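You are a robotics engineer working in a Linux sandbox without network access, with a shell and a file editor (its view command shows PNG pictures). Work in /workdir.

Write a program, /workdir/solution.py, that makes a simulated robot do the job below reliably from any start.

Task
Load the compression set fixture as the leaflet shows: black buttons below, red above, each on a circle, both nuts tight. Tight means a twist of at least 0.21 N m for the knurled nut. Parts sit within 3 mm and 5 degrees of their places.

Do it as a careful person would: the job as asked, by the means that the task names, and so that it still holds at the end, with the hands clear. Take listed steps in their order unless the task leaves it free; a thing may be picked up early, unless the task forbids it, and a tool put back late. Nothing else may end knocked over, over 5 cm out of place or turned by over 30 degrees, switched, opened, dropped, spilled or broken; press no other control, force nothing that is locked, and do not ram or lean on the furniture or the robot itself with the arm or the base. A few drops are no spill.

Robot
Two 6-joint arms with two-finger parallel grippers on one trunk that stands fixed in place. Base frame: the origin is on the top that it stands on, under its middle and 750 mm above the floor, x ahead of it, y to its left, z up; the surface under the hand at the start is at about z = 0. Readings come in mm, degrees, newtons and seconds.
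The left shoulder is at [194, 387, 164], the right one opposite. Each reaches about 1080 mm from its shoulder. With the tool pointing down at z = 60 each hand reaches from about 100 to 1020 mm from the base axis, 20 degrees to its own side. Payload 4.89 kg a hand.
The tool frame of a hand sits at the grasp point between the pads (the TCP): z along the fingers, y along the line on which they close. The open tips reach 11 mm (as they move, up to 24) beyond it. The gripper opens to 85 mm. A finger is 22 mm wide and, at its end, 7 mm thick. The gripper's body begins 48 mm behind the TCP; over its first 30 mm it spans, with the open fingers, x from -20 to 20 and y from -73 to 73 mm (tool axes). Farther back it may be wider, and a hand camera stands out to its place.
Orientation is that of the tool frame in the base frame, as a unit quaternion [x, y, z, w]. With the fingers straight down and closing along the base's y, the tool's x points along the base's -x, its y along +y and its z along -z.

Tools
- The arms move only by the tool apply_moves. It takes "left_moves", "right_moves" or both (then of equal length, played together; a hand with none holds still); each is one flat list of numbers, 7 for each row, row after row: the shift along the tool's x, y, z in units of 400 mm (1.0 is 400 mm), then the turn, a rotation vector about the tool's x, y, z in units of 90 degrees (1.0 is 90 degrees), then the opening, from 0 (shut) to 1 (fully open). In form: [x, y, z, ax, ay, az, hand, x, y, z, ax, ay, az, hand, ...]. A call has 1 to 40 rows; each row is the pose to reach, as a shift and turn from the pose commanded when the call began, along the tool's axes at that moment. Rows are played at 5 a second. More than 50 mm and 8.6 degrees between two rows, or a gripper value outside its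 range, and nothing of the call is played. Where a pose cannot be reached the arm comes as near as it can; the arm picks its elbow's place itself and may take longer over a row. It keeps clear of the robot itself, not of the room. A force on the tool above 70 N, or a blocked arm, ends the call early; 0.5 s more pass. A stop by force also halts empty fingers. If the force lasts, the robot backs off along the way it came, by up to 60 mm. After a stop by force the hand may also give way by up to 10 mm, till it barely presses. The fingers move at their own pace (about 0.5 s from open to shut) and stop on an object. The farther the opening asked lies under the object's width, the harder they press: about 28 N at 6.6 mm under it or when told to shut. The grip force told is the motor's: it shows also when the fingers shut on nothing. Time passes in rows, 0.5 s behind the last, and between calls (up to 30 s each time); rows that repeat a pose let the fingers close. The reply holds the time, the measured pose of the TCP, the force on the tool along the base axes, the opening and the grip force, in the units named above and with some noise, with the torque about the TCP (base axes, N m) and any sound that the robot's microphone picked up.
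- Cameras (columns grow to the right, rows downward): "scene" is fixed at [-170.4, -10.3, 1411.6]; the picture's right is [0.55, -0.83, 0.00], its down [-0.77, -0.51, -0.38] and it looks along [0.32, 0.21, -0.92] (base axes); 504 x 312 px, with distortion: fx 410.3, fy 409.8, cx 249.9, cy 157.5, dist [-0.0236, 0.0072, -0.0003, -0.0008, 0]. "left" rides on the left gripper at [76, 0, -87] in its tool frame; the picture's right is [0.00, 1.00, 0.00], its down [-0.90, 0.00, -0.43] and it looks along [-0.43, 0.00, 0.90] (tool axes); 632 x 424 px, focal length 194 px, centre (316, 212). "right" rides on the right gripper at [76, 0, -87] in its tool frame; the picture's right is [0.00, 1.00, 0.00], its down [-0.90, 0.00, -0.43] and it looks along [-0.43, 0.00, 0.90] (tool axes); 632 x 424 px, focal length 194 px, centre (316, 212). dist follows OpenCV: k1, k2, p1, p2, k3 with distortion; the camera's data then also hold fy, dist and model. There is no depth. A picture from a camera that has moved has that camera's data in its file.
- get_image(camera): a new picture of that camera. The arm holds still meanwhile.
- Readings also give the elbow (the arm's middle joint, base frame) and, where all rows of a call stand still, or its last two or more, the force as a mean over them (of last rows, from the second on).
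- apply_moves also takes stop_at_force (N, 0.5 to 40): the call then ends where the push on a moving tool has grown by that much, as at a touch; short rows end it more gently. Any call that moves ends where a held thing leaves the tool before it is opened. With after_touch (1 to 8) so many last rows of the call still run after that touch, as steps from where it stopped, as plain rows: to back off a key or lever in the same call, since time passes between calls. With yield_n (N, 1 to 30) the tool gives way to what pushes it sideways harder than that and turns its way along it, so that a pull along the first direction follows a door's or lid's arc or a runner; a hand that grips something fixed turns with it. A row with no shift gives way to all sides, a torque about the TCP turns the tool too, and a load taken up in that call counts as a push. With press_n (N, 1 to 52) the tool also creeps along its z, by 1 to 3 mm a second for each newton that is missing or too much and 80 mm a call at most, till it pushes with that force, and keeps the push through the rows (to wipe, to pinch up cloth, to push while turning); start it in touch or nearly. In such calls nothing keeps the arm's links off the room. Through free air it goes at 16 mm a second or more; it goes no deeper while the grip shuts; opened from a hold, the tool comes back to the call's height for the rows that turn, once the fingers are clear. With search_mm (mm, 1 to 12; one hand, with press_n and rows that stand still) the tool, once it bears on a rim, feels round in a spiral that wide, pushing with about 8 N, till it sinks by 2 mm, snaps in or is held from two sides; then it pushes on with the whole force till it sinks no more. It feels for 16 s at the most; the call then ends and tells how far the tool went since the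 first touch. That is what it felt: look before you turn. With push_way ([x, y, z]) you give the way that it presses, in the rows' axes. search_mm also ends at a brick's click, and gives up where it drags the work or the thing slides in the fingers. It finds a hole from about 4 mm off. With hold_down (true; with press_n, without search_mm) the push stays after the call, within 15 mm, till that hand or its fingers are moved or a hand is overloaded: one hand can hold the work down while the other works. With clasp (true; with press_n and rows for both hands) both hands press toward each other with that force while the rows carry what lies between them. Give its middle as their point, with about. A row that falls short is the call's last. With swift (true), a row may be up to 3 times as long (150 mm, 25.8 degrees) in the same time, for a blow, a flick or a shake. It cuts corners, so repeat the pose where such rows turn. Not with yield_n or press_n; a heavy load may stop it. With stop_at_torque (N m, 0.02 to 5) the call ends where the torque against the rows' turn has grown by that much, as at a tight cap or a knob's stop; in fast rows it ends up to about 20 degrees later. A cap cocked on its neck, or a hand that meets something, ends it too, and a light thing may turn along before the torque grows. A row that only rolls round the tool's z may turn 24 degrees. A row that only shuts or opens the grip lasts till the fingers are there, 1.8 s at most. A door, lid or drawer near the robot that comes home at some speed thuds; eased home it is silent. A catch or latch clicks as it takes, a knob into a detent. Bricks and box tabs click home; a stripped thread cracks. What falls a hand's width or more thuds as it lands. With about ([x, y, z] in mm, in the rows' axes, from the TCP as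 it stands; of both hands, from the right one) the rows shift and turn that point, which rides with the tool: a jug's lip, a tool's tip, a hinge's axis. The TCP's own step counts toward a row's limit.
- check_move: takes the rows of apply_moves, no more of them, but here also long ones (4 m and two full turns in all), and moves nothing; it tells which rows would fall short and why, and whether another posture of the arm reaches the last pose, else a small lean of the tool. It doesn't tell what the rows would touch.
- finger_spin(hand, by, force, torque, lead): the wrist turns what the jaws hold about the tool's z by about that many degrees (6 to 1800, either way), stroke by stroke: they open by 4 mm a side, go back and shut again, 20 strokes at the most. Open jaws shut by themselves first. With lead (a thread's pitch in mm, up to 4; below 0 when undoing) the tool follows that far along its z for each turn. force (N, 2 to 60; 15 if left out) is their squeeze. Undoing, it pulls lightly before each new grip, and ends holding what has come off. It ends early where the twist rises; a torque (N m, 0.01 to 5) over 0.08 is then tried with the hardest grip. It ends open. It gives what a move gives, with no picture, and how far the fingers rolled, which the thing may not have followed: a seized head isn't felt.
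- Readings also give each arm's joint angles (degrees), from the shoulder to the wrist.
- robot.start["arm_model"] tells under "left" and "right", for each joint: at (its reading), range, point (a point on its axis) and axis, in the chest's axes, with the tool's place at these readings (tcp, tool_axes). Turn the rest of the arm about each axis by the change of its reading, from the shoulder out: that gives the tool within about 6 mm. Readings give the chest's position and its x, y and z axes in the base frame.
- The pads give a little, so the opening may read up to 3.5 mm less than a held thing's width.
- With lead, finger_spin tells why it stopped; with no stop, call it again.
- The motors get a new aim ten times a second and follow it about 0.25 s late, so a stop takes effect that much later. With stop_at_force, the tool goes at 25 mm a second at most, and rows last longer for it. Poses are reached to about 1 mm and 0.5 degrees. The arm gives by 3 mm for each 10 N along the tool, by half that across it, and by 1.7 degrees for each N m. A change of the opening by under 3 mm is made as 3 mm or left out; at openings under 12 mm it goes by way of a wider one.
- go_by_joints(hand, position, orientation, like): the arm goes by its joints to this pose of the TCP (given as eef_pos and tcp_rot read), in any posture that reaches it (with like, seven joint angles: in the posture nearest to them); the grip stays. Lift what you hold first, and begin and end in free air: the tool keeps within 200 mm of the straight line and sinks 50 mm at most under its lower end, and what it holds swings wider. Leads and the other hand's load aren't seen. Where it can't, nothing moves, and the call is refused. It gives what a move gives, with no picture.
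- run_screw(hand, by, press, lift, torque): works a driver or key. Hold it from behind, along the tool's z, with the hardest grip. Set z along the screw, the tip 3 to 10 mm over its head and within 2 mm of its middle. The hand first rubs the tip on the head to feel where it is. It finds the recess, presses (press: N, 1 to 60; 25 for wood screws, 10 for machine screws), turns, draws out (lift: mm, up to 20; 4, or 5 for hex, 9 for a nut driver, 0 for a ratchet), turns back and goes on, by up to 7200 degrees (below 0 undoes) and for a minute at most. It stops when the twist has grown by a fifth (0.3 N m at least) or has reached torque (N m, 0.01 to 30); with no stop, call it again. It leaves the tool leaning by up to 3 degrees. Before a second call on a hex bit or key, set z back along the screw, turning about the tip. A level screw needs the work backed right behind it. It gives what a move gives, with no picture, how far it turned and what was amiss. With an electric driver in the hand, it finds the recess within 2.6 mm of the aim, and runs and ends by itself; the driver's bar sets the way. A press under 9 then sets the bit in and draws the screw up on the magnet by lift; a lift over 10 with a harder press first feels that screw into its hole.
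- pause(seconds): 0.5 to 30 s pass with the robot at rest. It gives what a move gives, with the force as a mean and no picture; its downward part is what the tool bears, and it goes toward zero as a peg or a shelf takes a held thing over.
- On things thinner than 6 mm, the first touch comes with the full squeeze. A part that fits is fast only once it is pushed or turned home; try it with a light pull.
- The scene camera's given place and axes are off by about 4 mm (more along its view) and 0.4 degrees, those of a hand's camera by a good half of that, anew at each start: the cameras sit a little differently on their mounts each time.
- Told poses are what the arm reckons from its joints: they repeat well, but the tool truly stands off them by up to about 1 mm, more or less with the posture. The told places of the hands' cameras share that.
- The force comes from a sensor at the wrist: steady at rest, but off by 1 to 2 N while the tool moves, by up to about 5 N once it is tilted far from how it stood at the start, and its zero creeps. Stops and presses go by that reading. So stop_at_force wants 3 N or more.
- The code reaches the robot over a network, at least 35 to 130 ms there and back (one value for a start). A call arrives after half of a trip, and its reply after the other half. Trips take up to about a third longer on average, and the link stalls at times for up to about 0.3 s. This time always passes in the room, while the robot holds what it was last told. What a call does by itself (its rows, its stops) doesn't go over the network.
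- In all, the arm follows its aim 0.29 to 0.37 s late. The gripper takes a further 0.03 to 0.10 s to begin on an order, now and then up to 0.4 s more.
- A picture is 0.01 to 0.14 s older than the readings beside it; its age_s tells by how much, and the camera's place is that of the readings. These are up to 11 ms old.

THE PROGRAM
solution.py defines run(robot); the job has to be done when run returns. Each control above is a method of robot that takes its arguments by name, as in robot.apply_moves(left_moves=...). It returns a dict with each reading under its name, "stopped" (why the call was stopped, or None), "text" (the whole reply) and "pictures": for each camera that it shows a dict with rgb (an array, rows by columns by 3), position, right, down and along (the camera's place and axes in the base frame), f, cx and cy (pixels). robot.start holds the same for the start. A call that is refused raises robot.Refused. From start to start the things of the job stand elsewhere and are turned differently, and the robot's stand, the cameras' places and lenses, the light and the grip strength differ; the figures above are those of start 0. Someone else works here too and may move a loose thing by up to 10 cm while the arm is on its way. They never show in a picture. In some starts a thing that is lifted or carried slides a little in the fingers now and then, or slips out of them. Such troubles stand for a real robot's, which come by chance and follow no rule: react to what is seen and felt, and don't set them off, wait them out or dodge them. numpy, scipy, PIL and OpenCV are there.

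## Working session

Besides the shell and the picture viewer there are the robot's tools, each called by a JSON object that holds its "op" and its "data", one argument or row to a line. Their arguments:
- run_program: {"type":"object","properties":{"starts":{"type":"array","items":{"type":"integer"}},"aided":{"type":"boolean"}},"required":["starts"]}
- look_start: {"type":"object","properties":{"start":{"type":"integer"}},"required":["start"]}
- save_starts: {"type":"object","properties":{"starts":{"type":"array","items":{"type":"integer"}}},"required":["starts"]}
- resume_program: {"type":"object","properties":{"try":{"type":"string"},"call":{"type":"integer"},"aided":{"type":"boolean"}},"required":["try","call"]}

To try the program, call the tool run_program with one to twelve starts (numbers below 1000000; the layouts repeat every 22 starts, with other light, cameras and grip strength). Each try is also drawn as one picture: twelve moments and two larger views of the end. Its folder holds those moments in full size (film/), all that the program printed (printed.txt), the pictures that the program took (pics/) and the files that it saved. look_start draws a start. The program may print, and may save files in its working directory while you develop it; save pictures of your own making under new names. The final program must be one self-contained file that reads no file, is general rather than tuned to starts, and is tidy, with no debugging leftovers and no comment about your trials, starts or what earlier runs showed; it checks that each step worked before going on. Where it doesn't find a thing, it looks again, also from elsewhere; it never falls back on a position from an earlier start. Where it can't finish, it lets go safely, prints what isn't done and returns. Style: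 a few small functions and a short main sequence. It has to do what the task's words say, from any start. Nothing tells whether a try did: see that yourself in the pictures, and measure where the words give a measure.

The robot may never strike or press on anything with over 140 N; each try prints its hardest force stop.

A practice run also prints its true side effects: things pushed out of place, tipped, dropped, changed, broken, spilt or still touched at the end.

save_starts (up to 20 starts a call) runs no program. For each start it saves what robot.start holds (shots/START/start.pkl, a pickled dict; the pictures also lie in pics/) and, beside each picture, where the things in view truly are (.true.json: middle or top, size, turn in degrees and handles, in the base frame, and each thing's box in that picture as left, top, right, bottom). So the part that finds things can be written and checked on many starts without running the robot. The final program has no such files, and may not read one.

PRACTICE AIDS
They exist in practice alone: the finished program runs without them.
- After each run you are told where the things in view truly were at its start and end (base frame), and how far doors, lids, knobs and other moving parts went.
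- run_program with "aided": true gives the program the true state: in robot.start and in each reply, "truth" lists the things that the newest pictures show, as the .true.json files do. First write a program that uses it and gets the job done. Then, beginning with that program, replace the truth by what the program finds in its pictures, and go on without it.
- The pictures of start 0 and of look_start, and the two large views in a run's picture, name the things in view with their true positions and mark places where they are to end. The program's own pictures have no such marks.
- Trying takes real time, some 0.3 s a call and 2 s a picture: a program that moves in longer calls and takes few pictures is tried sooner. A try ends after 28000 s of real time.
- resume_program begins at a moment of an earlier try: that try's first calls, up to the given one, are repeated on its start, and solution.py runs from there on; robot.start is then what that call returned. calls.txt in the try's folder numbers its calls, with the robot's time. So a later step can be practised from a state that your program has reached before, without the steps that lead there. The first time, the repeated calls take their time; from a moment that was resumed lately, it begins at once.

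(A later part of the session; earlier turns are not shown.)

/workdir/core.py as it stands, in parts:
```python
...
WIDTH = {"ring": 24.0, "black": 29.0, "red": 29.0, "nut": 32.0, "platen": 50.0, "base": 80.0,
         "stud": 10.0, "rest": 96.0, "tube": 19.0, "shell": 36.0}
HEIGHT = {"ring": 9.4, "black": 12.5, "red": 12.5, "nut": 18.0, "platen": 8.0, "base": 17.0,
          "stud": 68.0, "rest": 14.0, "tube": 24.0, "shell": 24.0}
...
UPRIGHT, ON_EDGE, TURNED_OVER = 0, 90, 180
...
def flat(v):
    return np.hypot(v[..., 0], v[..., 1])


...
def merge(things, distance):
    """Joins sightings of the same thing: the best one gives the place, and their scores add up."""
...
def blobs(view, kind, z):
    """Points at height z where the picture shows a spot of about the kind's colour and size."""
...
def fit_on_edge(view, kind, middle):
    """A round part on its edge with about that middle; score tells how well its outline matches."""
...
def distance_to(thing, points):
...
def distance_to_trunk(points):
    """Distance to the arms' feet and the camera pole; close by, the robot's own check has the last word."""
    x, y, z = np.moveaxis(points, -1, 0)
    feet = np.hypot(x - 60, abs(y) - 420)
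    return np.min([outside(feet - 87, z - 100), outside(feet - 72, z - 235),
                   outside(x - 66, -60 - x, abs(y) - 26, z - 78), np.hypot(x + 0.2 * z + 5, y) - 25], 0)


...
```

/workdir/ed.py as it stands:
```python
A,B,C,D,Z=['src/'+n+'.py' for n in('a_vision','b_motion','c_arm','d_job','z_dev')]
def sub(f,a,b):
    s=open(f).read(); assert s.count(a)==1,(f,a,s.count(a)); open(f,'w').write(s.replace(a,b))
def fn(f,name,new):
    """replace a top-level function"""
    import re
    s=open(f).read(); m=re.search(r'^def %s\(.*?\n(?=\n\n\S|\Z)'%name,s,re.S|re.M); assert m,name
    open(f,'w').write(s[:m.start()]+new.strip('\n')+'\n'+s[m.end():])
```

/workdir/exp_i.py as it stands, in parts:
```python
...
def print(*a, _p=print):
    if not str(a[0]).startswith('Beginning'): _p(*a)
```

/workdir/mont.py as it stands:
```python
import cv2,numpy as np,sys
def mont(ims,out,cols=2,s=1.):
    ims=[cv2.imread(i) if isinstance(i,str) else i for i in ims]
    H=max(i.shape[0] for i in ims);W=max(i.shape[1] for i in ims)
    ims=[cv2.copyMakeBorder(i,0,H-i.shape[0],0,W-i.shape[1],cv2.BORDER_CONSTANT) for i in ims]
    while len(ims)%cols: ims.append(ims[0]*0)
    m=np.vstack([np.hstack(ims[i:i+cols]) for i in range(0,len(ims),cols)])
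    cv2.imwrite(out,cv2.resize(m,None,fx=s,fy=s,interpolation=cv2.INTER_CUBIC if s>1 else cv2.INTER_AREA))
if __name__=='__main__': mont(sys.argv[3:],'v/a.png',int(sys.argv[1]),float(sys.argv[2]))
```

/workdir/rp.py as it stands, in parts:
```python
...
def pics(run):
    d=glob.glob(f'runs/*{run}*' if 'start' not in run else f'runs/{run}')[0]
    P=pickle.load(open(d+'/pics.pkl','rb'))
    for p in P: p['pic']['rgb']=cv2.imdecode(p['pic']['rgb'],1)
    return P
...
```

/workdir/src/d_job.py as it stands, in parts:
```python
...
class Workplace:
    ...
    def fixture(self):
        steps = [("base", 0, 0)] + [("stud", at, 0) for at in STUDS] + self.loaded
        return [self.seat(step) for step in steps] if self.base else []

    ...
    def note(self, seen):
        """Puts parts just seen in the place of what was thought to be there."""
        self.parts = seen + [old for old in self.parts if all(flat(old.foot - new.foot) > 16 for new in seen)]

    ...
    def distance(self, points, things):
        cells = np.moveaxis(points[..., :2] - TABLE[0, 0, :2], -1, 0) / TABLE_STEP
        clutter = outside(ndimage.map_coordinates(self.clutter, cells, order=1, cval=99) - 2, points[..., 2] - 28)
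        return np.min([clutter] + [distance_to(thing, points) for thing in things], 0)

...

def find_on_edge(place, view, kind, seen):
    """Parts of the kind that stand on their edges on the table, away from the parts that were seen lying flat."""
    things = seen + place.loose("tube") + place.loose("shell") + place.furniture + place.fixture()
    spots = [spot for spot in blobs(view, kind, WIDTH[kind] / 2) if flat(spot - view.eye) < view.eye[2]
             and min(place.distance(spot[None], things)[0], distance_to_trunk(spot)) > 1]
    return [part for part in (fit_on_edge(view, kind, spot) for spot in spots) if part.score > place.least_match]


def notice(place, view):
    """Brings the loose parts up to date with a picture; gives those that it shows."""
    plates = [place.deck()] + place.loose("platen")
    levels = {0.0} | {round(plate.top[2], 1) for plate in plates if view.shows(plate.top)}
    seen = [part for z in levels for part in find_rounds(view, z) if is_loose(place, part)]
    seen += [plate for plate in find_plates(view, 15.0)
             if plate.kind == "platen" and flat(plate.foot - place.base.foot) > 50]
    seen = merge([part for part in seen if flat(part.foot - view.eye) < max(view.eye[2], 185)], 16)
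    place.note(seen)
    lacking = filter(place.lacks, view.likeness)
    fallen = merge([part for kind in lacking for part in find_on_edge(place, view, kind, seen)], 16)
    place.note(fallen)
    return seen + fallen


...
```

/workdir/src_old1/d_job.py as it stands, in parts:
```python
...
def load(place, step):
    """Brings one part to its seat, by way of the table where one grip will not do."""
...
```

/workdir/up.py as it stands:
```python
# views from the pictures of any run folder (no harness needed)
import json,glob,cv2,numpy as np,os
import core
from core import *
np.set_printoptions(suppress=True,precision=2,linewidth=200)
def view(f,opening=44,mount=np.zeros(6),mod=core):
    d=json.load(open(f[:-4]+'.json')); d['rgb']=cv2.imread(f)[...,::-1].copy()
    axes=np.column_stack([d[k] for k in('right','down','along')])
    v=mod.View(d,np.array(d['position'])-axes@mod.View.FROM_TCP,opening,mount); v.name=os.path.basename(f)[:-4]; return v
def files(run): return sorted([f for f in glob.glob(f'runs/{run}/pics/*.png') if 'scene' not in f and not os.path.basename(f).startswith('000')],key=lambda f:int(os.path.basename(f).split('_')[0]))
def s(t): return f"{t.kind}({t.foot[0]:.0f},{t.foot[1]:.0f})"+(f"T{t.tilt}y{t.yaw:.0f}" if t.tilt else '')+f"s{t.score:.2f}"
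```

```bash
cd /workdir; python3 t53.py 048 | head -150; cat t54.py; cat ds.py
```

```text
##### runs/048_start23

75 ring [465 351  66]
169 ring [238 192  60]
272 black [335  73 125] button[334, 67, 15]t90
422 black [281 228 125] | did not stay in  button[195, 193, 6]t180
576 black [200 309 125] button[159, 310, 6]t180
831 ring [265 443 129]
934 red [411 116  66]
997 red [189 339 139]
1066 red [331 374  65] button[348, 373, 6]t180 | did not stay in  | did not stay in 
1263 nut [339 323 148] nut[355, 353, 9]t180 S | did not stay in 
1451 nut [238 456 158] | did not stay in 
##### runs/048_start237

76 ring [433 431 125]
138 ring [341 213 125] S
207 black [307 317 125] | button is off it button[266, 375, 100]t11
313 black [255 203  65]
381 black [270 312 125] button[264, 363, 99]t12
502 ring [378 337  65] ring[375, 328, 12]t90
602 ring [421 285  65] | did not stay in  ring[404, 194, 5]t180
682 red [519  70 127] ring[319, 433, 42]t180
741 red [240 139  65] ring[319, 433, 42]t180
800 red [317  28  65] ring[319, 433, 42]t180
919 nut [436 367  65] ring[319, 433, 42]t180
1003 nut [246 436 137] ring[319, 433, 42]t180 nut[235, 445, 9]t180 | does not take it
##### runs/048_start239

73 ring [467 349  66] | did not stay in 
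153 ring [369 394 125] ring[349, 431, 12]t90
212 black [369 261  65] ring[349, 431, 12]t90
270 black [139 179 125] button[166, 191, 6]t180 ring[349, 431, 12]t90
389 black [291 366 125] button[292, 372, 29]t29 ring[349, 431, 12]t90 S | lay within easy  | lay within easy  | lay within easy  | lay within easy  | lay within easy  | lay within easy  | lay within easy  | lay within easy  | lay within easy  | lay within easy  | lay within easy  **FAILED@500** | something is in 
613 ring [172 365  67] ring[349, 431, 12]t90 ring[176, 358, 5]t180 R | lay within easy 
790 ring [390 271  65] ring[290, 269, 43]t172
884 red [388 138  65] ring[290, 270, 42]t180
942 red [289 345 143] ring[290, 270, 42]t180
1101 nut [338 308 156] ring[290, 270, 42]t180
1244 nut [287 421 138] ring[289, 270, 42]t180 S | lay within easy  S | lay within easy  | lay within easy  | lay within easy  | lay within easy  | lay within easy  | lay within easy  | lay within easy  | lay within easy  | lay within easy  | lay within easy  **FAILED@1471**
##### runs/048_start241
 | did not stay in 
95 ring [418 136 125] ring[479, 230, 5]t180
161 ring [322 276 125] ring[324, 278, 98]t12
231 black [326 140 125]
285 black [180  77  65]
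355 black [159 313  66]
472 ring [393 286  66]
534 ring [289 403 125]
603 red [400 238  65]
661 red [300 207 140]
812 nut [274  66 134] nut[351, 79, 9]t180
950 nut [201 445  66] nut[202, 396, 9]t180 | did not stay in  | did not stay in  | did not stay in 
##### runs/048_start34

77 ring [336  95 125]
139 ring [154 147 125] S **Traceb@268**
import sys,numpy as np,cv2,core,core_old
from rp import pics,view
from mont import mont
from up import s
P=pics('048_start34'); ims=[]
for i in (26,30,31,38,42,44):
    p=P[i]; v=view(p); c=np.array([303,282,0.])
    print(i,[s(t) for t in core.find_rounds(v) if core.flat(t.foot-c)<20],round(core.flat(v.eye-c)),round(v.eye[2]),s(core.fit_on_edge(v,'ring',c+12*core.UP)))
    u,w=v.pixels(c); h=int(40/v.pixel_size(c)); ims.append(cv2.resize(cv2.getRectSubPix(p['pic']['rgb'][...,::-1].copy(),(2*h,2*h),(float(u),float(w))),(200,200),interpolation=cv2.INTER_CUBIC))
P=pics('048_start239')
L=open('runs/048_start239/log.txt').read().split('\n')[389:440]; I=[int(l.split('pic')[1].split()[0]) for l in L if ' pic ' in l][:6]
for i in I:
    p=P[i]; v=view(p); c=np.array([292,365,29.]); u,w=v.pixels(c); h=int(60/v.pixel_size(c)); ims.append(cv2.resize(cv2.getRectSubPix(p['pic']['rgb'][...,::-1].copy(),(2*h,2*h),(float(u),float(w))),(200,200),interpolation=cv2.INTER_CUBIC))
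print([(t['centre'],t['tilt']) for t in p['truth'] if 'button' in t['name'] and abs(t['centre'][0]-290)<30])
mont(ims,'v/a.png',6)
import pickle,numpy as np,glob
def survey(s): return pickle.load(open(f'runs/00{5 if s<11 else 6}_start{s}/data.pkl','rb'))
def truth(s):
    seen={}
    for d in survey(s):
        for t in d['truth']: seen[(t['name'],tuple(t['centre']))]=t
    return list(seen.values())
```

```bash
cd /workdir; grep -B1 -h "did not stay" runs/0{1,2,3}*/log.txt runs/04{1,5}*/log.txt 2>/dev/null | grep -v "^--" | grep -v TROUBLE | sed 's/  */ /g' | cut -c1-220 | head -70; ls runs | grep -c .
```

```text
 #139 t228 r9 [276.9, 303.9, 124.4] [90. 0.4 -0.2] F [-0.1, 0.4, 0.2] T [-0.05, -0.03, 0.01] w 15.6 0.1 heard: thud stopped in row 6 (right hand): the held thing left the tool
 #253 t319 r4 [555.4, 132.1, 25.1] [60.3 -0. 0.3] F [0.0, 0.2, 0.9] T [-0.04, 0.0, 0.0] w 21.4 0.1
 #252 t326 l13 [272.3, 267.1, 124.7] [-48.2 11.8 -0. ] F [-0.6, -0.3, 0.4] T [0.05, -0.09, 0.0] w 16.0 0.1 heard: thud stopped in row 9 (left hand): the held thing left the tool
 #186 t304 l4 [256.8, 655.2, 109.9] [84.1 11.6 0.1] F [0.3, 0.3, -0.1] T [-0.11, 0.08, 0.01] w 42.5 0.1 head pan, tilt: [27.3, 61.2] stopped in row 4 (left hand): the held thing left the tool
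 #242 t394 l4 [201.1, 48.6, 27.8] [-29.9 12.1 -0. ] F [-0.4, 0.3, -0.1] T [-0.04, -0.07, 0.01] w 16.4 0.0 head pan, tilt: [27.3, 61.2]
 #261 t430 r4 [124.1, 21.7, 105.4] [-179.7 -0. 0.5] F [0.2, 0.5, -0.3] T [-0.1, 0.02, 0.01] w 16.0 0.0 head pan, tilt: [27.3, 61.2] stopped in row 4 (right hand): the held thing left the tool
 #122 t172 l4 [225.6, 212.3, 27.1] [-60.1 36.2 0.4] F [-1.1, 0.9, -0.1] T [-0.11, -0.19, -0.09] w 16.3 0.1
 #129 t200 l4 [449.9, 186.8, 27.2] [15.1 11.9 0.1] F [0.1, -0.3, 0.1] T [0.08, 0.01, -0.01] w 20.5 0.1
 #381 t552 r4 [238.0, 388.7, 105.7] [-81.6 24.2 -0. ] F [0.4, 1.6, -1.2] T [-0.17, 0.06, 0.06] w 42.1 0.0 stopped in row 4 (right hand): the held thing left the tool
 #290 t464 l4 [82.8, 89.6, 105.5] [-89.7 -0.3 -0.2] F [-0.1, 0.8, 0.2] T [-0.15, -0.02, 0.0] w 15.9 0.2 stopped in row 4 (left hand): the held thing left the tool
 #99 t148 l4 [522.8, 11.4, 27.1] [-45. 12.2 0. ] F [0.2, -0.2, -0.1] T [0.03, 0.02, 0.0] w 15.9 0.1
 #116 t170 l19 [456.1, 90.6, 125.7] [10.3 11.7 -0.4] F [-0.4, 0.7, 0.0] T [-0.09, -0.08, 0.01] w 14.4 0.0 stopped in row 4 (left hand): the held thing left the tool
 #95 t143 l4 [410.4, 270.3, 105.6] [15.1 11.9 -0.2] F [0.6, -0.4, -1.6] T [0.02, 0.14, -0.02] w 16.4 0.1 stopped in row 4 (left hand): the held thing left the tool
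 #165 t265 l4 [309.8, 617.7, 110.7] [78.4 0.1 -0.1] F [0.2, 0.3, 0.3] T [-0.03, 0.0, -0.04] w 39.4 0.0 stopped in row 4 (left hand): the held thing left the tool
 #251 t373 r4 [556.5, 130.4, 25.0] [59.9 0.1 0.1] F [0.6, 0.0, 0.7] T [0.0, 0.07, 0.03] w 20.9 0.0 
 #75 t109 l4 [423.6, 307.3, 25.2] [14.9 -0.1 -0.1] F [0.0, 0.3, 0.0] T [-0.03, 0.02, 0.01] w 16.3 0.0 
 #75 t115 l4 [452.7, 242.9, 25.6] [14.9 0.1 0. ] F [0.5, -0.9, 0.2] T [0.13, 0.09, 0.0] w 15.6 0.1 
 #183 t287 l4 [399.4, 528.6, 110.6] [102.2 0. -0.2] F [0.5, -0.3, 0.5] T [0.05, 0.07, 0.0] w 40.3 0.0 stopped in row 4 (left hand): the held thing left the tool
 #284 t453 r4 [402.5, 256.7, 104.9] [75.3 -0.2 0.3] F [0.6, -0.1, -0.6] T [-0.01, 0.07, -0.03] w 20.9 0.2 stopped in row 4 (right hand): the held thing left the tool
 #447 t707 l4 [224.0, 21.4, 105.2] [-44.8 0.1 -0. ] F [0.2, -0.2, -0.6] T [0.02, 0.01, 0.0] w 24.5 0.1 stopped in row 4 (left hand): the held thing left the tool
 #95 t151 l4 [473.6, 323.3, 27.8] [ 0.1 12.1 -0.1] F [-0.3, -0.6, 0.2] T [0.11, -0.04, 0.0] w 16.4 0.0 
 #106 t167 l4 [469.5, 420.5, 106.1] [-0. 12.1 -0.1] F [-0.5, -0.8, 0.1] T [0.11, -0.07, 0.0] w 16.1 0.0 stopped in row 4 (left hand): the held thing left the tool
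 #122 t172 l4 [250.1, 171.8, 93.0] [-60. 36. -0.5] F [0.6, 0.9, -0.6] T [-0.1, 0.07, 0.09] w 15.5 0.1 stopped in row 4 (left hand): the held thing left the tool
 #528 t734 l4 [417.6, 397.9, 105.6] [-15.4 12.1 -0.3] F [0.1, 0.1, -0.5] T [0.0, 0.05, 0.0] w 23.5 0.1 stopped in row 4 (left hand): the held thing left the tool
 #308 t501 r4 [188.8, 355.7, 25.7] [135. -0.1 -0.1] F [0.9, 0.0, 1.1] T [0.01, 0.12, 0.02] w 21.6 0.0 
 #120 t189 l17 [308.1, 122.5, 125.3] [10.4 -0.2 -0.2] F [-0.2, 0.0, 0.4] T [0.02, -0.05, -0.01] w 20.8 0.1 heard: thud stopped in row 5 (left hand): the held thing left the tool
 #173 t279 r4 [85.7, 1.5, 24.7] [180. 0.2 -0.2] F [-0.6, 0.9, -0.4] T [-0.13, -0.09, -0.02] w 21.2 0.1 
 #189 t303 r4 [315.1, -28.2, 27.3] [15.2 11.9 -0.1] F [-1.1, 0.8, 0.4] T [-0.11, -0.14, 0.03] w 18.4 18.6 
 #261 t419 r4 [125.5, 317.9, 26.9] [120.2 -12.1 0.1] F [-0.4, 0.3, 0.0] T [-0.06, -0.04, 0.01] w 20.7 0.1 
 #129 t203 l15 [396.9, 254.7, 52.3] [-75. -30.2 0.2] F [-1.8, -0.4, -0.1] T [0.15, -0.24, 0.1] w 23.6 0.0 stopped in row 14 (left hand): the held thing left the tool
 #369 t594 r4 [332.4, -33.6, 105.2] [30.2 0. 0. ] F [0.0, 0.4, -0.5] T [-0.05, 0.0, -0.01] w 16.3 0.1 stopped in row 4 (right hand): the held thing left the tool
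 #545 t827 r4 [234.3, 293.2, 67.6] [113.7 32.6 0. ] F [-1.1, 0.5, -0.5] T [-0.01, -0.11, 0.04] w 20.8 0.0 
FAILED a red did not stay in the hand
 #351 t568 l4 [409.1, 638.7, 110.3] [110.5 -0.1 -0.1] F [0.7, -0.2, 0.1] T [0.04, 0.1, -0.01] w 42.0 0.1 stopped in row 4 (left hand): the held thing left the tool
 #280 t468 l4 [442.6, 403.8, 24.7] [30. 0.1 -0.3] F [-0.3, -1.6, 1.0] T [0.24, -0.01, -0.01] w 20.9 0.0 
 #97 t157 r4 [575.5, 55.6, 25.5] [14.8 0. 0. ] F [0.3, 0.1, 1.1] T [-0.02, 0.06, 0.01] w 15.6 0.0 
 #108 t173 r4 [448.5, 50.8, 105.4] [15.3 0. 0. ] F [0.0, 0.6, 0.2] T [-0.09, 0.0, 0.0] w 16.3 0.2 stopped in row 4 (right hand): the held thing left the tool
 #145 t235 r4 [200.1, 105.1, 105.0] [90.2 -0.2 0.5] F [-0.4, 0.6, 0.7] T [-0.09, -0.04, 0.0] w 19.7 0.1 stopped in row 4 (right hand): the held thing left the tool
 #291 t486 l4 [634.4, -41.9, 105.4] [-29.9 11.9 0.1] F [0.3, -0.5, -0.2] T [0.06, 0.03, -0.02] w 16.0 0.0 stopped in row 4 (left hand): the held thing left the tool
 #453 t739 l4 [421.0, 527.2, 104.7] [30.1 -0.3 0.1] F [0.4, -0.4, 0.1] T [0.08, 0.04, 0.02] w 24.1 0.1 stopped in row 4 (left hand): the held thing left the tool
 #79 t118 l14 [319.0, 82.9, 124.8] [-41.3 -0.5 0.1] F [0.1, 0.2, 0.0] T [-0.01, 0.03, 0.0] w 16.5 0.1 heard: thud stopped in row 8 (left hand): the held thing left the tool
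 #264 t426 l18 [221.1, 72.9, 136.4] [-76.1 0.3 0.4] F [0.6, 0.7, 0.0] T [-0.1, 0.09, -0.01] w 20.8 0.1 heard: thud stopped in row 11 (left hand): the held thing left the tool
125
```

```bash
cd /workdir; cat lg.py; python3 lg.py 048_start241 940 1100 170
```

```text
import sys,re,glob
# lg.py RUN from to : compact log lines
L=open(glob.glob(f'runs/{sys.argv[1]}*')[0]+'/log.txt').read().split('\n')
for i in range(int(sys.argv[2])-1,min(int(sys.argv[3]),len(L))):
    s=re.sub(r' +',' ',L[i].strip())
    for a,b in(("'stop_at_force': ","F"),("'stop_at_torque': ","Q"),("stopped in row","STOP"),(" (left hand)",""),(" (right hand)",""),("the torque against the turn grew by as much as was asked","torque"),(", ",",")): s=s.replace(a,b)
    print(i+1,s[:int(sys.argv[4]) if len(sys.argv)>4 else 170])
940 > hover right ([192.91 447.44 26.74 165. -12. 0. ]) -> [192.91 447.44 26.74 165. -12. 0. ]
941 > feel_for_collar right nut[191.16 447.91 0. ]y0.0 [192.91 447.44 26.74 165. -12. 0. ]
942 #578 t917 r4 [197.7,446.0,63.9] [165. -12.3 0.1] F [0.9,-0.3,1.1] T [0.03,0.08,-0.02] w 42.8 0.0
943 #579 t919 r8 {F8} [193.4,446.9,39.5] [165. -12.3 0.1] F [0.6,-1.1,1.2] T [0.15,0.03,-0.04] w 42.8 0.1
944 #580 t920 r4 [194.6,447.5,43.8] [165. -11.9 -0. ] F [0.5,-1.1,2.0] T [0.09,-0.05,-0.04] w 15.7 0.0 stops so far: 1,the hardest at 70 N STOP 1: the force on the tool passe
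945 #581 t922 r4 [194.5,447.4,43.6] [165. -11.9 0.1] F [-0.1,-0.4,0.7] T [0.06,-0.04,-0.02] w 42.8 0.1 stops so far: 1,the hardest at 70 N
946 < feel_for_collar None
947 #582 t923 r3 [197.8,446.4,51.8] [165. -11.9 0.1] F [0.6,-0.6,-0.8] T [0.09,0.09,-0.06] w 42.8 0.0 stops so far: 1,the hardest at 70 N
948 #583 t925 r8 {F8} [193.0,447.5,27.2] [165. -11.9 -0. ] F [0.5,-1.1,0.9] T [0.14,0.06,-0.05] w 42.8 0.1 stops so far: 1,the hardest at 70 N
949 #584 t927 r4 [193.1,447.3,27.4] [165.1 -12.3 -0.2] F [0.4,-1.1,0.9] T [0.14,0.01,-0.06] w 30.8 20.8 stops so far: 1,the hardest at 70 N
950 ===== DROP nut near [201. 445. 66. 165. -12. -0.]
951 #585 t930 r7 [208.4,442.9,104.6] [165. -11.9 0.2] F [-0.1,-1.1,-0.2] T [0.16,0.0,-0.08] w 24.4 0.0 stops so far: 1,the hardest at 70 N
952 #586 t930 r1 [208.4,442.9,104.6] [165. -11.9 0.2] F [0.1,-1.0,-0.5] T [0.16,0.03,-0.06] w 24.4 0.1 stops so far: 1,the hardest at 70 N
953 !! TROUBLE a nut did not stay in the hand
954 > regroup
955 #587 t932 r4 [208.4,442.9,104.5] [165. -11.8 0.2] F [0.0,-1.1,-0.4] T [0.17,0.02,-0.07] w 35.6 0.0 stops so far: 1,the hardest at 70 N
956 #588 t934 r4 [221.4,440.1,168.7] [165. -11.8 0.2] F [0.4,-0.5,-0.1] T [0.07,0.05,-0.02] w 35.6 0.1 stops so far: 1,the hardest at 70 N
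957 #589 pic 99 ([291.0,245.0,34.0],-90.0) ([291.0,169.0,74.0],165.0) ([202.0,396.0,9.0],129.0)
958 < regroup None
959 > fetch (nut,76.00,66.00)
960 > reaches nut[291.65 320.21 66. ]y89.9 right (0.00,0.00) -> True
961 > hover right list8
962 #592 t938 r7 [204.1,396.4,105.2] [150.3 -0.1 0. ] F [0.2,-0.7,0.5] T [0.1,0.03,0.0] w 43.7 0.0 stops so far: 1,the hardest at 70 N
963 < hover [204.13 396.52 24.97 150. 0. 0. ]
964 > look_closely right nut[204.13 396.52 0. ]y0.0
965 #593 pic 100 ([291.0,245.0,34.0],-90.0) ([291.0,169.0,74.0],165.0) ([202.0,396.0,9.0],129.0)
966 < look_closely nut[203.59 394.95 0. ]y0.0
967 > hover right ([203.59 394.95 24.97 150. 0. 0. ]) -> [203.59 394.95 24.97 150. 0. 0. ]
968 > feel_for_collar right nut[203.59 394.95 0. ]y0.0 [203.59 394.95 24.97 150. 0. 0. ]
969 #594 t940 r4 [204.1,394.7,63.0] [149.7 -0.1 0. ] F [0.0,-0.6,0.8] T [0.09,0.03,0.0] w 43.7 0.1 stops so far: 1,the hardest at 70 N
970 #595 t942 r8 {F8} [204.0,395.0,37.1] [149.7 -0.1 0. ] F [-0.3,-0.4,0.5] T [0.05,-0.02,-0.03] w 43.7 0.1 stops so far: 1,the hardest at 70 N
971 #596 t944 r4 [204.2,395.3,37.3] [149.8 0.4 0.1] F [-0.5,-0.3,-0.1] T [0.05,-0.05,-0.01] w 20.7 16.7 stops so far: 1,the hardest at 70 N
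972 #597 t946 r4 [204.2,395.3,37.4] [149.8 0.4 0.1] F [-0.4,-0.3,-0.4] T [0.04,-0.02,-0.01] w 43.1 0.1 stops so far: 1,the hardest at 70 N
973 #598 t947 r4 [202.8,394.5,104.7] [150.3 -0.1 0. ] F [0.4,-0.4,0.0] T [0.07,0.09,-0.01] w 43.1 0.1 stops so far: 1,the hardest at 70 N
974 #599 pic 101 ([291.0,245.0,34.0],-90.0) ([291.0,169.0,74.0],165.0) ([202.0,396.0,9.0],129.0)
975 < feel_for_collar None
976 #600 t949 r4 [203.4,395.6,50.4] [149.7 -0.1 -0.1] F [-0.2,-0.4,0.7] T [0.05,-0.03,0.01] w 43.1 0.0 stops so far: 1,the hardest at 70 N
977 #601 t951 r8 {F8} [204.0,394.6,25.7] [149.7 -0.1 -0.1] F [0.5,-0.3,0.5] T [0.04,0.09,0.0] w 43.1 0.1 stops so far: 1,the hardest at 70 N
978 #602 t953 r4 [204.0,394.6,25.7] [150.3 -0.1 -0.1] F [0.1,-0.4,0.4] T [0.04,0.05,0.02] w 31.6 26.0 stops so far: 1,the hardest at 70 N
979 #603 t954 r4 [203.4,395.1,104.7] [149.6 0.4 0. ] F [0.1,-0.7,-1.0] T [0.1,0.02,0.0] w 31.6 25.7 stops so far: 1,the hardest at 70 N
980 < fetch (right,(0.00,0.00))
981 > turn_up right (0.00,0.00)
982 > hover right ([404.4 257.37 25.7 -75. -0.14 -0.08])
983 #605 t959 r19 [321.2,326.6,124.8] [27.4 0.2 0.3] F [-0.4,-0.6,-0.4] T [0.08,-0.03,-0.02] w 31.6 26.5 stops so far: 1,the hardest at 70 N
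984 #606 t964 r19 [403.4,257.1,105.7] [-75. -0.5 0.1] F [0.4,-0.7,-0.1] T [0.1,0.08,-0.02] w 31.6 26.5 stops so far: 1,the hardest at 70 N
985 < hover [404.4 257.37 25.7 -75. -0.14 -0.08]
986 #611 t966 r4 [404.6,257.6,47.8] [-75. -0.1 -0.2] F [0.0,-0.1,-0.4] T [0.02,0.02,-0.02] w 31.6 25.9 stops so far: 1,the hardest at 70 N
987 > lower right [404.4 257.37 25.7 -75. -0.14 -0.08]
988 #612 t967 r5 {F8} [404.6,257.5,37.9] [-75. -0.1 -0.2] F [-0.5,-0.4,-0.1] T [0.06,-0.03,-0.02] w 31.6 26.2 stops so far: 1,the hardest at 70 N
989 #613 t970 r15 {F5} [404.4,257.5,25.5] [-75. -0.1 -0.1] F [-0.1,-0.2,1.6] T [0.05,0.04,-0.01] w 31.6 25.8 stops so far: 1,the hardest at 70 N STOP 12: force; the commanded
990 < lower None
991 #614 t972 r4 [404.4,257.5,25.5] [-75. -0.1 -0.2] F [0.2,-0.3,0.8] T [0.06,0.07,-0.01] w 42.8 0.0 stops so far: 1,the hardest at 70 N
992 > tip_over right nut[405. 255. 0.]y-75.0T180s0.34
993 #615 t973 r1 [404.5,258.1,51.8] [-75. 0. 0.] F [0.5,-0.3,-0.6] T [0.04,0.1,-0.02] w 42.8 0.1 stops so far: 1,the hardest at 70 N
994 #616 t976 r11 [415.3,217.0,35.2] [-75.2 60. -0.2] F [1.7,-1.5,0.9] T [-0.1,0.04,0.2] w 42.8 0.1 stops so far: 1,the hardest at 70 N
995 #617 t978 r8 {F8} [408.8,239.1,22.8] [-75.1 59.9 -0.1] F [2.2,-1.3,1.4] T [-0.18,0.07,0.28] w 42.8 0.1 stops so far: 1,the hardest at 70 N
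996 #618 t980 r4 [408.7,239.0,23.0] [-75.4 59.9 -0.2] F [2.5,-1.1,1.4] T [-0.14,0.11,0.3] w 31.1 26.2 stops so far: 1,the hardest at 70 N
997 #619 t981 r1 [408.8,239.5,48.2] [-74.2 60.1 0.5] F [2.2,-1.3,-0.4] T [-0.05,0.1,0.24] w 31.1 26.3 stops so far: 1,the hardest at 70 N
998 #620 t984 r15 [401.5,267.9,51.4] [-74.9 -29.7 -0.1] F [0.3,-0.4,-1.4] T [0.02,0.04,-0.06] w 30.8 25.2 stops so far: 1,the hardest at 70 N
999 #621 t988 r14 {F5} [401.6,267.9,32.8] [-75. -30.1 0.2] F [0.2,-0.1,0.7] T [0.05,0.07,-0.06] w 30.8 25.6 stops so far: 1,the hardest at 70 N STOP 13: force; the commanded 
1000 #622 t989 r4 [401.6,268.0,32.8] [-75. -30.1 0.2] F [0.0,-0.1,0.5] T [0.07,0.04,-0.04] w 42.3 0.0 stops so far: 1,the hardest at 70 N
1001 < tip_over nut[405. 255. 0.]y-75.0T90s0.34
1002 > tip_over right nut[405. 255. 0.]y-75.0T90s0.34
1003 #623 t990 r1 [398.0,280.7,54.7] [-75. -30.1 0.2] F [-0.6,-0.9,-0.4] T [0.1,-0.08,0.02] w 42.3 0.0 stops so far: 1,the hardest at 70 N
1004 #624 t994 r15 [415.6,217.3,43.6] [-75.5 60. -0.3] F [1.9,-1.3,0.8] T [-0.08,0.07,0.21] w 42.3 0.0 stops so far: 1,the hardest at 70 N
1005 #625 t996 r8 {F8} [409.2,239.3,29.5] [-74.3 60.3 0.5] F [2.2,-2.4,0.7] T [-0.01,0.08,0.22] w 42.3 0.1 stops so far: 1,the hardest at 70 N
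1006 #626 t998 r4 [409.1,239.2,29.9] [-74.4 60.3 0.4] F [1.5,-1.6,2.5] T [-0.04,0.14,0.27] w 24.4 0.8 stops so far: 1,the hardest at 70 N
1007 !! TROUBLE a nut did not stay in the hand
1008 > regroup
1009 #627 t1000 r4 [409.1,239.2,29.9] [-74. 59.9 0.8] F [2.2,-1.9,0.7] T [-0.04,0.1,0.23] w 35.6 0.1 stops so far: 1,the hardest at 70 N
1010 #628 t1001 r4 [426.3,172.8,69.4] [-74.1 59.8 0.8] F [2.6,-1.3,1.2] T [-0.15,0.13,0.29] w 35.6 0.0 stops so far: 1,the hardest at 70 N
1011 #629 pic 102
1012 < regroup None
1013 > fetch (nut,76.00,66.00)
1014 > reaches nut[291.65 320.21 66. ]y89.9 right (0.00,0.00) -> True
1015 > hover right list8
1016 #632 t1006 r13 [418.4,204.3,125.7] [-8.6 27.3 0.6] F [0.4,-1.3,0.5] T [0.18,-0.02,-0.13] w 43.7 0.1 stops so far: 1,the hardest at 70 N
1017 #633 t1010 r13 [407.7,230.6,104.3] [45.2 0. -0.1] F [-0.2,0.1,1.0] T [0.0,0.01,-0.01] w 43.7 0.1 stops so far: 1,the hardest at 70 N
1018 < hover [408.06 230.85 24.97 45. 0. 0. ]
1019 > look_closely right nut[408.06 230.85 0. ]y0.0
1020 #634 pic 103
1021 < look_closely nut[405.13 231.84 0. ]y0.0
1022 > hover right ([405.13 231.84 24.97 45. 0. 0. ]) -> [405.13 231.84 24.97 45. 0. 0. ]
1023 > feel_for_collar right nut[405.13 231.84 0. ]y0.0 [405.13 231.84 24.97 45. 0. 0. ]
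1024 #635 t1012 r3 [404.8,231.7,63.2] [45.2 0.2 -0.2] F [-0.1,-0.8,0.1] T [0.09,0.02,0.0] w 43.7 0.1 stops so far: 1,the hardest at 70 N
1025 #636 t1014 r8 {F8} [405.2,232.3,37.2] [44.6 0. -0.1] F [0.2,-0.6,0.5] T [0.1,0.05,-0.01] w 43.7 0.0 stops so far: 1,the hardest at 70 N
1026 #637 t1016 r4 [405.1,232.2,37.2] [44.7 -0.4 -0.2] F [0.2,-0.4,0.0] T [0.08,0.05,-0.01] w 20.4 16.3 stops so far: 1,the hardest at 70 N
1027 #638 t1018 r4 [405.1,232.2,37.2] [44.7 -0.4 -0.2] F [0.1,-0.8,-0.3] T [0.13,0.05,-0.03] w 43.1 0.1 stops so far: 1,the hardest at 70 N
1028 #639 t1019 r4 [406.1,231.4,104.8] [45.2 0.3 0.4] F [-0.1,-0.9,-0.3] T [0.13,0.02,-0.02] w 43.1 0.0 stops so far: 1,the hardest at 70 N
1029 #640 pic 104 ([291.0,245.0,34.0],-90.0) ([291.0,169.0,74.0],165.0) ([407.0,233.0,9.0],-146.0)
1030 < feel_for_collar None
1031 #641 t1020 r4 [405.0,231.7,50.9] [44.7 -0.3 -0.1] F [-0.4,-0.7,0.8] T [0.1,-0.02,0.01] w 43.1 0.1 stops so far: 1,the hardest at 70 N
1032 #642 t1023 r8 {F8} [404.9,231.6,25.6] [45.2 0.3 -0.1] F [0.1,-0.6,0.6] T [0.09,0.05,0.0] w 43.1 0.1 stops so far: 1,the hardest at 70 N
1033 #643 t1024 r4 [405.0,231.7,25.4] [45.2 0.1 -0.1] F [-0.1,-0.7,0.7] T [0.08,0.01,0.0] w 31.1 25.7 stops so far: 1,the hardest at 70 N
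1034 #644 t1026 r4 [405.4,231.9,104.9] [45.2 0.1 -0.1] F [0.0,-0.7,-1.1] T [0.09,0.05,-0.04] w 31.1 26.1 stops so far: 1,the hardest at 70 N
1035 < fetch (right,(0.00,0.00))
1036 > turn_up right (0.00,0.00)
1037 > hover right ([404.36 227.51 25.4 -75. 0.15 -0.06])
1038 #646 t1031 r23 [404.4,227.4,105.4] [-75.2 0.3 -0.1] F [0.2,-0.6,0.4] T [0.07,0.05,-0.03] w 31.1 26.5 stops so far: 1,the hardest at 70 N
1039 < hover [404.36 227.51 25.4 -75. 0.15 -0.06]
1040 #651 t1033 r4 [404.6,227.4,47.2] [-75.2 0.3 -0.1] F [0.0,-0.6,0.2] T [0.09,0.01,-0.02] w 31.1 26.4 stops so far: 1,the hardest at 70 N
1041 > lower right [404.36 227.51 25.4 -75. 0.15 -0.06]
1042 #652 t1035 r5 {F8} [403.9,227.8,37.2] [-74.7 -0.1 0.1] F [-0.1,-1.2,0.1] T [0.16,0.01,0.0] w 31.1 25.8 stops so far: 1,the hardest at 70 N
1043 #653 t1038 r14 {F5} [404.9,227.6,25.4] [-75.2 0.3 -0. ] F [-0.7,-0.9,1.0] T [0.12,-0.05,-0.03] w 31.1 25.8 stops so far: 1,the hardest at 70 N STOP 11: force; the command
1044 < lower None
1045 #654 t1039 r4 [404.9,227.6,25.4] [-75.2 0.3 -0. ] F [-0.4,-0.7,0.3] T [0.09,-0.02,-0.03] w 42.8 0.1 stops so far: 1,the hardest at 70 N
1046 > tip_over right nut[405. 225. 0.]y-75.0T180s0.36
1047 #655 t1040 r1 [404.7,227.6,51.3] [-75.2 0.3 -0. ] F [0.5,-0.9,-0.8] T [0.12,0.09,-0.02] w 42.8 0.1 stops so far: 1,the hardest at 70 N
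1048 #656 t1043 r11 [415.3,187.1,35.7] [-75. 59.9 -0.2] F [1.7,-0.8,1.4] T [-0.22,0.05,0.2] w 42.8 0.2 stops so far: 1,the hardest at 70 N
1049 #657 t1045 r8 {F8} [409.2,209.3,22.8] [-75.1 59.9 -0.1] F [2.4,-1.9,0.4] T [0.0,0.12,0.28] w 42.8 0.2 stops so far: 1,the hardest at 70 N
1050 #658 t1047 r4 [409.2,209.3,22.9] [-75. 59.9 -0.2] F [1.8,-1.8,0.6] T [-0.02,0.1,0.25] w 31.1 20.9 stops so far: 1,the hardest at 70 N
1051 #659 t1048 r1 [408.9,209.1,47.7] [-75.1 59.8 -0.1] F [2.0,-1.1,0.2] T [-0.14,0.07,0.21] w 31.1 21.0 stops so far: 1,the hardest at 70 N
1052 #660 t1051 r15 [401.3,237.8,52.3] [-75.2 -29.8 0.3] F [-0.3,-1.1,-0.7] T [0.16,0.01,-0.02] w 31.1 21.0 stops so far: 1,the hardest at 70 N
1053 #661 t1055 r15 {F5} [400.9,238.7,32.5] [-75.2 -29.8 0.3] F [-0.6,-0.1,0.4] T [0.04,-0.04,-0.02] w 31.1 21.1 stops so far: 1,the hardest at 70 N STOP 14: force; the comman
1054 #662 t1056 r4 [401.0,238.7,32.5] [-75.2 -29.8 0.3] F [-0.5,-0.3,0.3] T [0.07,-0.06,-0.01] w 42.3 0.3 stops so far: 1,the hardest at 70 N
1055 < tip_over nut[405. 225. 0.]y-75.0T90s0.36
1056 > tip_over right nut[405. 225. 0.]y-75.0T90s0.36
1057 #663 t1057 r1 [397.6,251.1,54.9] [-75.2 -29.7 0.4] F [0.1,-1.4,-0.3] T [0.17,0.03,-0.04] w 42.3 0.0 stops so far: 1,the hardest at 70 N
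1058 #664 t1061 r15 [414.3,187.3,43.3] [-75.3 59.8 -0.1] F [2.4,-1.6,1.3] T [-0.14,0.1,0.25] w 42.3 0.0 stops so far: 1,the hardest at 70 N
1059 #665 t1063 r8 {F8} [409.2,209.2,29.2] [-75.2 60.2 -0.5] F [2.8,-1.2,1.4] T [-0.19,0.13,0.33] w 42.3 0.1 stops so far: 1,the hardest at 70 N
1060 #666 t1065 r4 [409.3,209.2,29.2] [-75.2 60.2 -0.5] F [2.8,-1.5,1.7] T [-0.21,0.11,0.32] w 24.4 0.1 stops so far: 1,the hardest at 70 N
1061 !! TROUBLE a nut did not stay in the hand
1062 > regroup
1063 #667 t1066 r4 [409.3,209.2,29.1] [-75. 60.3 -0.4] F [2.9,-1.2,1.6] T [-0.21,0.13,0.36] w 35.3 0.1 stops so far: 1,the hardest at 70 N
1064 #668 t1068 r4 [427.8,142.6,69.4] [-75.2 60.2 -0.5] F [1.9,-1.2,0.7] T [-0.08,0.09,0.21] w 35.3 0.1 stops so far: 1,the hardest at 70 N
1065 #669 pic 105 ([291.0,245.0,34.0],-90.0) ([291.0,169.0,74.0],165.0) ([434.0,257.0,9.0],179.0)
1066 < regroup None
1067 > fetch (nut,76.00,66.00)
1068 > reaches nut[291.65 320.21 66. ]y89.9 right (12.00,0.00) -> True
1069 > hover right list8
1070 #672 t1075 r23 [450.3,266.3,105.4] [29.8 11.8 0. ] F [-0.3,-0.6,0.5] T [0.1,-0.06,-0.03] w 43.1 0.1 stops so far: 1,the hardest at 70 N
1071 < hover [435.76 258.54 26.74 30. 12. 0. ]
1072 > look_closely right nut[434.19 257.63 0. ]y0.0
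1073 #673 pic 106 ([291.0,245.0,34.0],-90.0) ([291.0,169.0,74.0],165.0) ([434.0,257.0,9.0],179.0)
1074 < look_closely nut[433.83 257.36 0. ]y0.0
1075 > hover right ([435.39 258.26 26.74 30. 12. 0. ]) -> [435.39 258.26 26.74 30. 12. 0. ]
1076 > feel_for_collar right nut[433.83 257.36 0. ]y0.0 [435.39 258.26 26.74 30. 12. 0. ]
1077 #674 t1077 r4 [440.5,260.7,64.0] [29.8 11.8 0. ] F [0.5,-0.6,1.1] T [0.11,0.05,-0.05] w 43.1 0.1 stops so far: 1,the hardest at 70 N
1078 #675 t1080 r8 {F8} [435.0,258.7,38.4] [30.3 12.3 -0.1] F [-0.5,-0.3,1.3] T [0.08,-0.1,-0.03] w 43.1 0.0 stops so far: 1,the hardest at 70 N
1079 #676 t1081 r4 [435.0,258.7,38.4] [30.3 12.3 -0.1] F [-0.3,-0.4,1.3] T [0.09,-0.06,-0.04] w 31.9 27.1 stops so far: 1,the hardest at 70 N
1080 #677 t1083 r4 [434.6,258.0,38.1] [30.3 12.3 -0.1] F [0.4,-0.6,0.3] T [0.11,0.05,-0.05] w 43.1 0.1 stops so far: 1,the hardest at 70 N
1081 < feel_for_collar None
1082 #678 t1084 r3 [440.1,261.8,52.4] [29.8 12.3 -0.1] F [0.6,0.0,-0.3] T [0.04,0.09,-0.08] w 43.1 0.1 stops so far: 1,the hardest at 70 N
1083 #679 t1086 r8 {F8} [435.8,257.8,26.9] [29.8 11.8 0. ] F [0.2,-1.2,0.9] T [0.17,0.0,-0.08] w 43.1 0.1 stops so far: 1,the hardest at 70 N
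1084 #680 t1088 r4 [435.8,257.7,26.9] [29.8 11.9 -0. ] F [0.1,-1.5,0.6] T [0.22,0.06,-0.09] w 31.9 26.6 stops so far: 1,the hardest at 70 N
1085 #681 t1089 r4 [449.5,266.8,105.2] [30.3 11.9 0. ] F [0.0,-0.4,0.1] T [0.06,0.0,-0.05] w 24.1 0.3 stops so far: 1,the hardest at 70 N STOP 4: the held thing left the tool
1086 !! TROUBLE a nut did not stay in the hand
1087 > regroup
1088 #682 t1091 r4 [449.6,266.7,105.1] [30.3 11.9 0. ] F [-0.1,-0.4,0.0] T [0.06,-0.02,-0.05] w 35.3 0.1 stops so far: 1,the hardest at 70 N
1089 #683 t1092 r4 [460.5,273.6,168.4] [30.3 11.9 0. ] F [0.9,-0.6,0.3] T [0.1,0.11,-0.07] w 35.3 0.2 stops so far: 1,the hardest at 70 N
1090 #684 pic 107
1091 < regroup None
1092 > fetch (nut,76.00,66.00)
1093 > reaches nut[291.65 320.21 66. ]y89.9 right (12.00,0.00) -> True
1094 > hover right list8
1095 #687 t1097 r6 [464.7,270.5,105.4] [30.3 11.9 0. ] F [0.1,-0.6,1.3] T [0.09,-0.02,-0.05] w 43.1 0.1 stops so far: 1,the hardest at 70 N
1096 < hover [449.8 262.85 26.74 30. 12. 0. ]
1097 > look_closely right nut[448.24 261.95 0. ]y0.0
1098 #688 pic 108
1099 < look_closely nut[448.32 261.53 0. ]y0.0
1100 > hover right ([449.88 262.44 26.74 30. 12. 0. ]) -> [449.88 262.44 26.74 30. 12. 0. ]
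```

```bash
cd /workdir; cp -r src src_old10; cat > e1.py <<'EOF'
from ed import *
fn(D,'find_on_edge','''
def find_on_edge(place, view, kind):
    """Parts of the kind that stand on their edges on the table, where nothing else is known to stand."""
    things = [part for part in place.parts if part.tilt != ON_EDGE] + place.furniture + place.fixture()
    spots = [spot for spot in blobs(view, kind, WIDTH[kind] / 2) if flat(spot - view.eye) < view.eye[2]
             and min(place.distance(spot[None], things)[0], distance_to_trunk(spot)) > 1]
    return [part for part in (fit_on_edge(view, kind, spot) for spot in spots) if part.score > place.least_match
            and all(distance_to(thing, part.foot) > HEIGHT[kind] / 2 - 1.5 for thing in things if thing.kind != "leaflet")]
''')
sub(D,'''    fallen = merge([part for kind in lacking for part in find_on_edge(place, view, kind, seen)], 16)
    place.note(fallen)
    return seen + fallen
''','''    seen += merge([part for kind in lacking for part in find_on_edge(place, view, kind)], 16)
    place.note(seen)
    return seen
''')
EOF
python3 e1.py; grep -n "def note" -A4 src/d_job.py; cat t52.py; python3 - <<'EOF'
import pickle
P=pickle.load(open('/workdir/runs/048_start23/pics.pkl','rb'))
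print(P[40]['truth'][:30]); print(P[40]['stack'])
EOF
nproc
```

```text
53:    def note(self, seen):
54-        """Puts parts just seen in the place of what was thought to be there."""
55-        self.parts = seen + [old for old in self.parts if all(flat(old.foot - new.foot) > 16 for new in seen)]
56-
57-    def missing(self):
# Monte Carlo: which fallen parts have a free grip
from t12 import *
import core,copy
PL=pickle.load(open('places.pkl','rb')); rng=np.random.default_rng(int(sys.argv[1]))
def free(place,part,yaws,dx=0):
    things=[t for t in place.obstacles() if t.kind=="leaflet" or t.top[2]>part.foot[2]+3]
    spheres=hand_spheres(WIDTH[part.kind]+JAW_PLAY)
    for lean in sorted(LEANS,key=lambda l:abs(l[0])):
        for arm in place.arms:
            poses=np.array([unwound(arm.hand,grasp_pose(part.moved(dx*direction(y)),y,lean)) for y in yaws])
            g,t,s=np.min([place.room(arm,np.array([backed_off(p,b) for p in poses]),spheres,things) for b in (0,15,35,55,80)],0)
            if ((g>1)&(t>6)&(s>0)).any(): return True
    return False
def sample():
    s=rng.integers(22); place=Workplace(R()); place.base,place.parts,place.furniture,place.clutter=copy.deepcopy(PL[s])
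    k=rng.choice([i for i,st in enumerate(STACK) if st[0]!='platen'])
    for step in STACK[:k+1]:
        c=place.loose(step[0])
        if not c: return None
        part=min(c,key=lambda p:flat(p.foot-place.base.foot)+rng.uniform(0,150)); place.parts.remove(part)
        if step is not STACK[k]: place.loaded.append(step)
    p=part.foot+(place.seat(STACK[k]).foot-part.foot)*[1,1,0]*(rng.uniform(0,.8) if rng.random()<.25 else 0)
    way=rng.uniform(0,360); edge=rng.random()<.6; yaw=way+90+rng.normal()*15; W,H=WIDTH[part.kind]/2,HEIGHT[part.kind]/2
    out=np.array([a*H*direction(yaw)+b*W*direction(yaw+90) for a in(-1,0,1) for b in(-1,0,1)]) if edge else W*direction(np.arange(0,360,30))
    def gap(p):
        q=p+out+6*UP; return min(place.distance(q,[t for t in place.obstacles() if t.kind!='leaflet']).min(),min(distance_to(t,q).min()+8 for t in place.furniture if t.kind=='leaflet'),distance_to_trunk(q).min())
    if gap(p)<0: return None
    for _ in range(int(min(rng.exponential(70),220))):
        if gap(p+direction(way))<0: p=p-direction(way)*rng.uniform(0,4); break
        p=p+direction(way)
    return s,place,Thing(part.kind,p,yaw,1,ON_EDGE if edge else 0)
C=Counter(); t0=time.time()
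while time.time()-t0<100:
    r=sample()
    if not r: continue
    s,place,part=r; allyaw=part.yaw+np.arange(0,360,15)
    for arm in place.arms: arm.parked=False
    how='plain' if any(stances(place,a,part,l) for l in LEANS[3:]+LEANS[:3] for a in place.arms) else 'rescue' if any(stances(place,a,part,l,d) for d in (7,4,1) for l in LEANS[1:5] for a in place.arms) else 'NONE'
    C[part.tilt,how]+=1
    if how in('NONE',):
        near=min(place.obstacles(),key=lambda t:distance_to(t,part.foot+6*UP))
        print(how,s,part.kind,part.foot[:2].round(),part.tilt,round(part.yaw%180),near.kind,round(float(distance_to(near,part.foot+6*UP))),'trunk',round(float(distance_to_trunk(part.foot))),'clutter',round(float(place.distance(part.foot[None],[])[0])))
print(sorted(C.items()))
[]
[('regroup', [None])]
2
```

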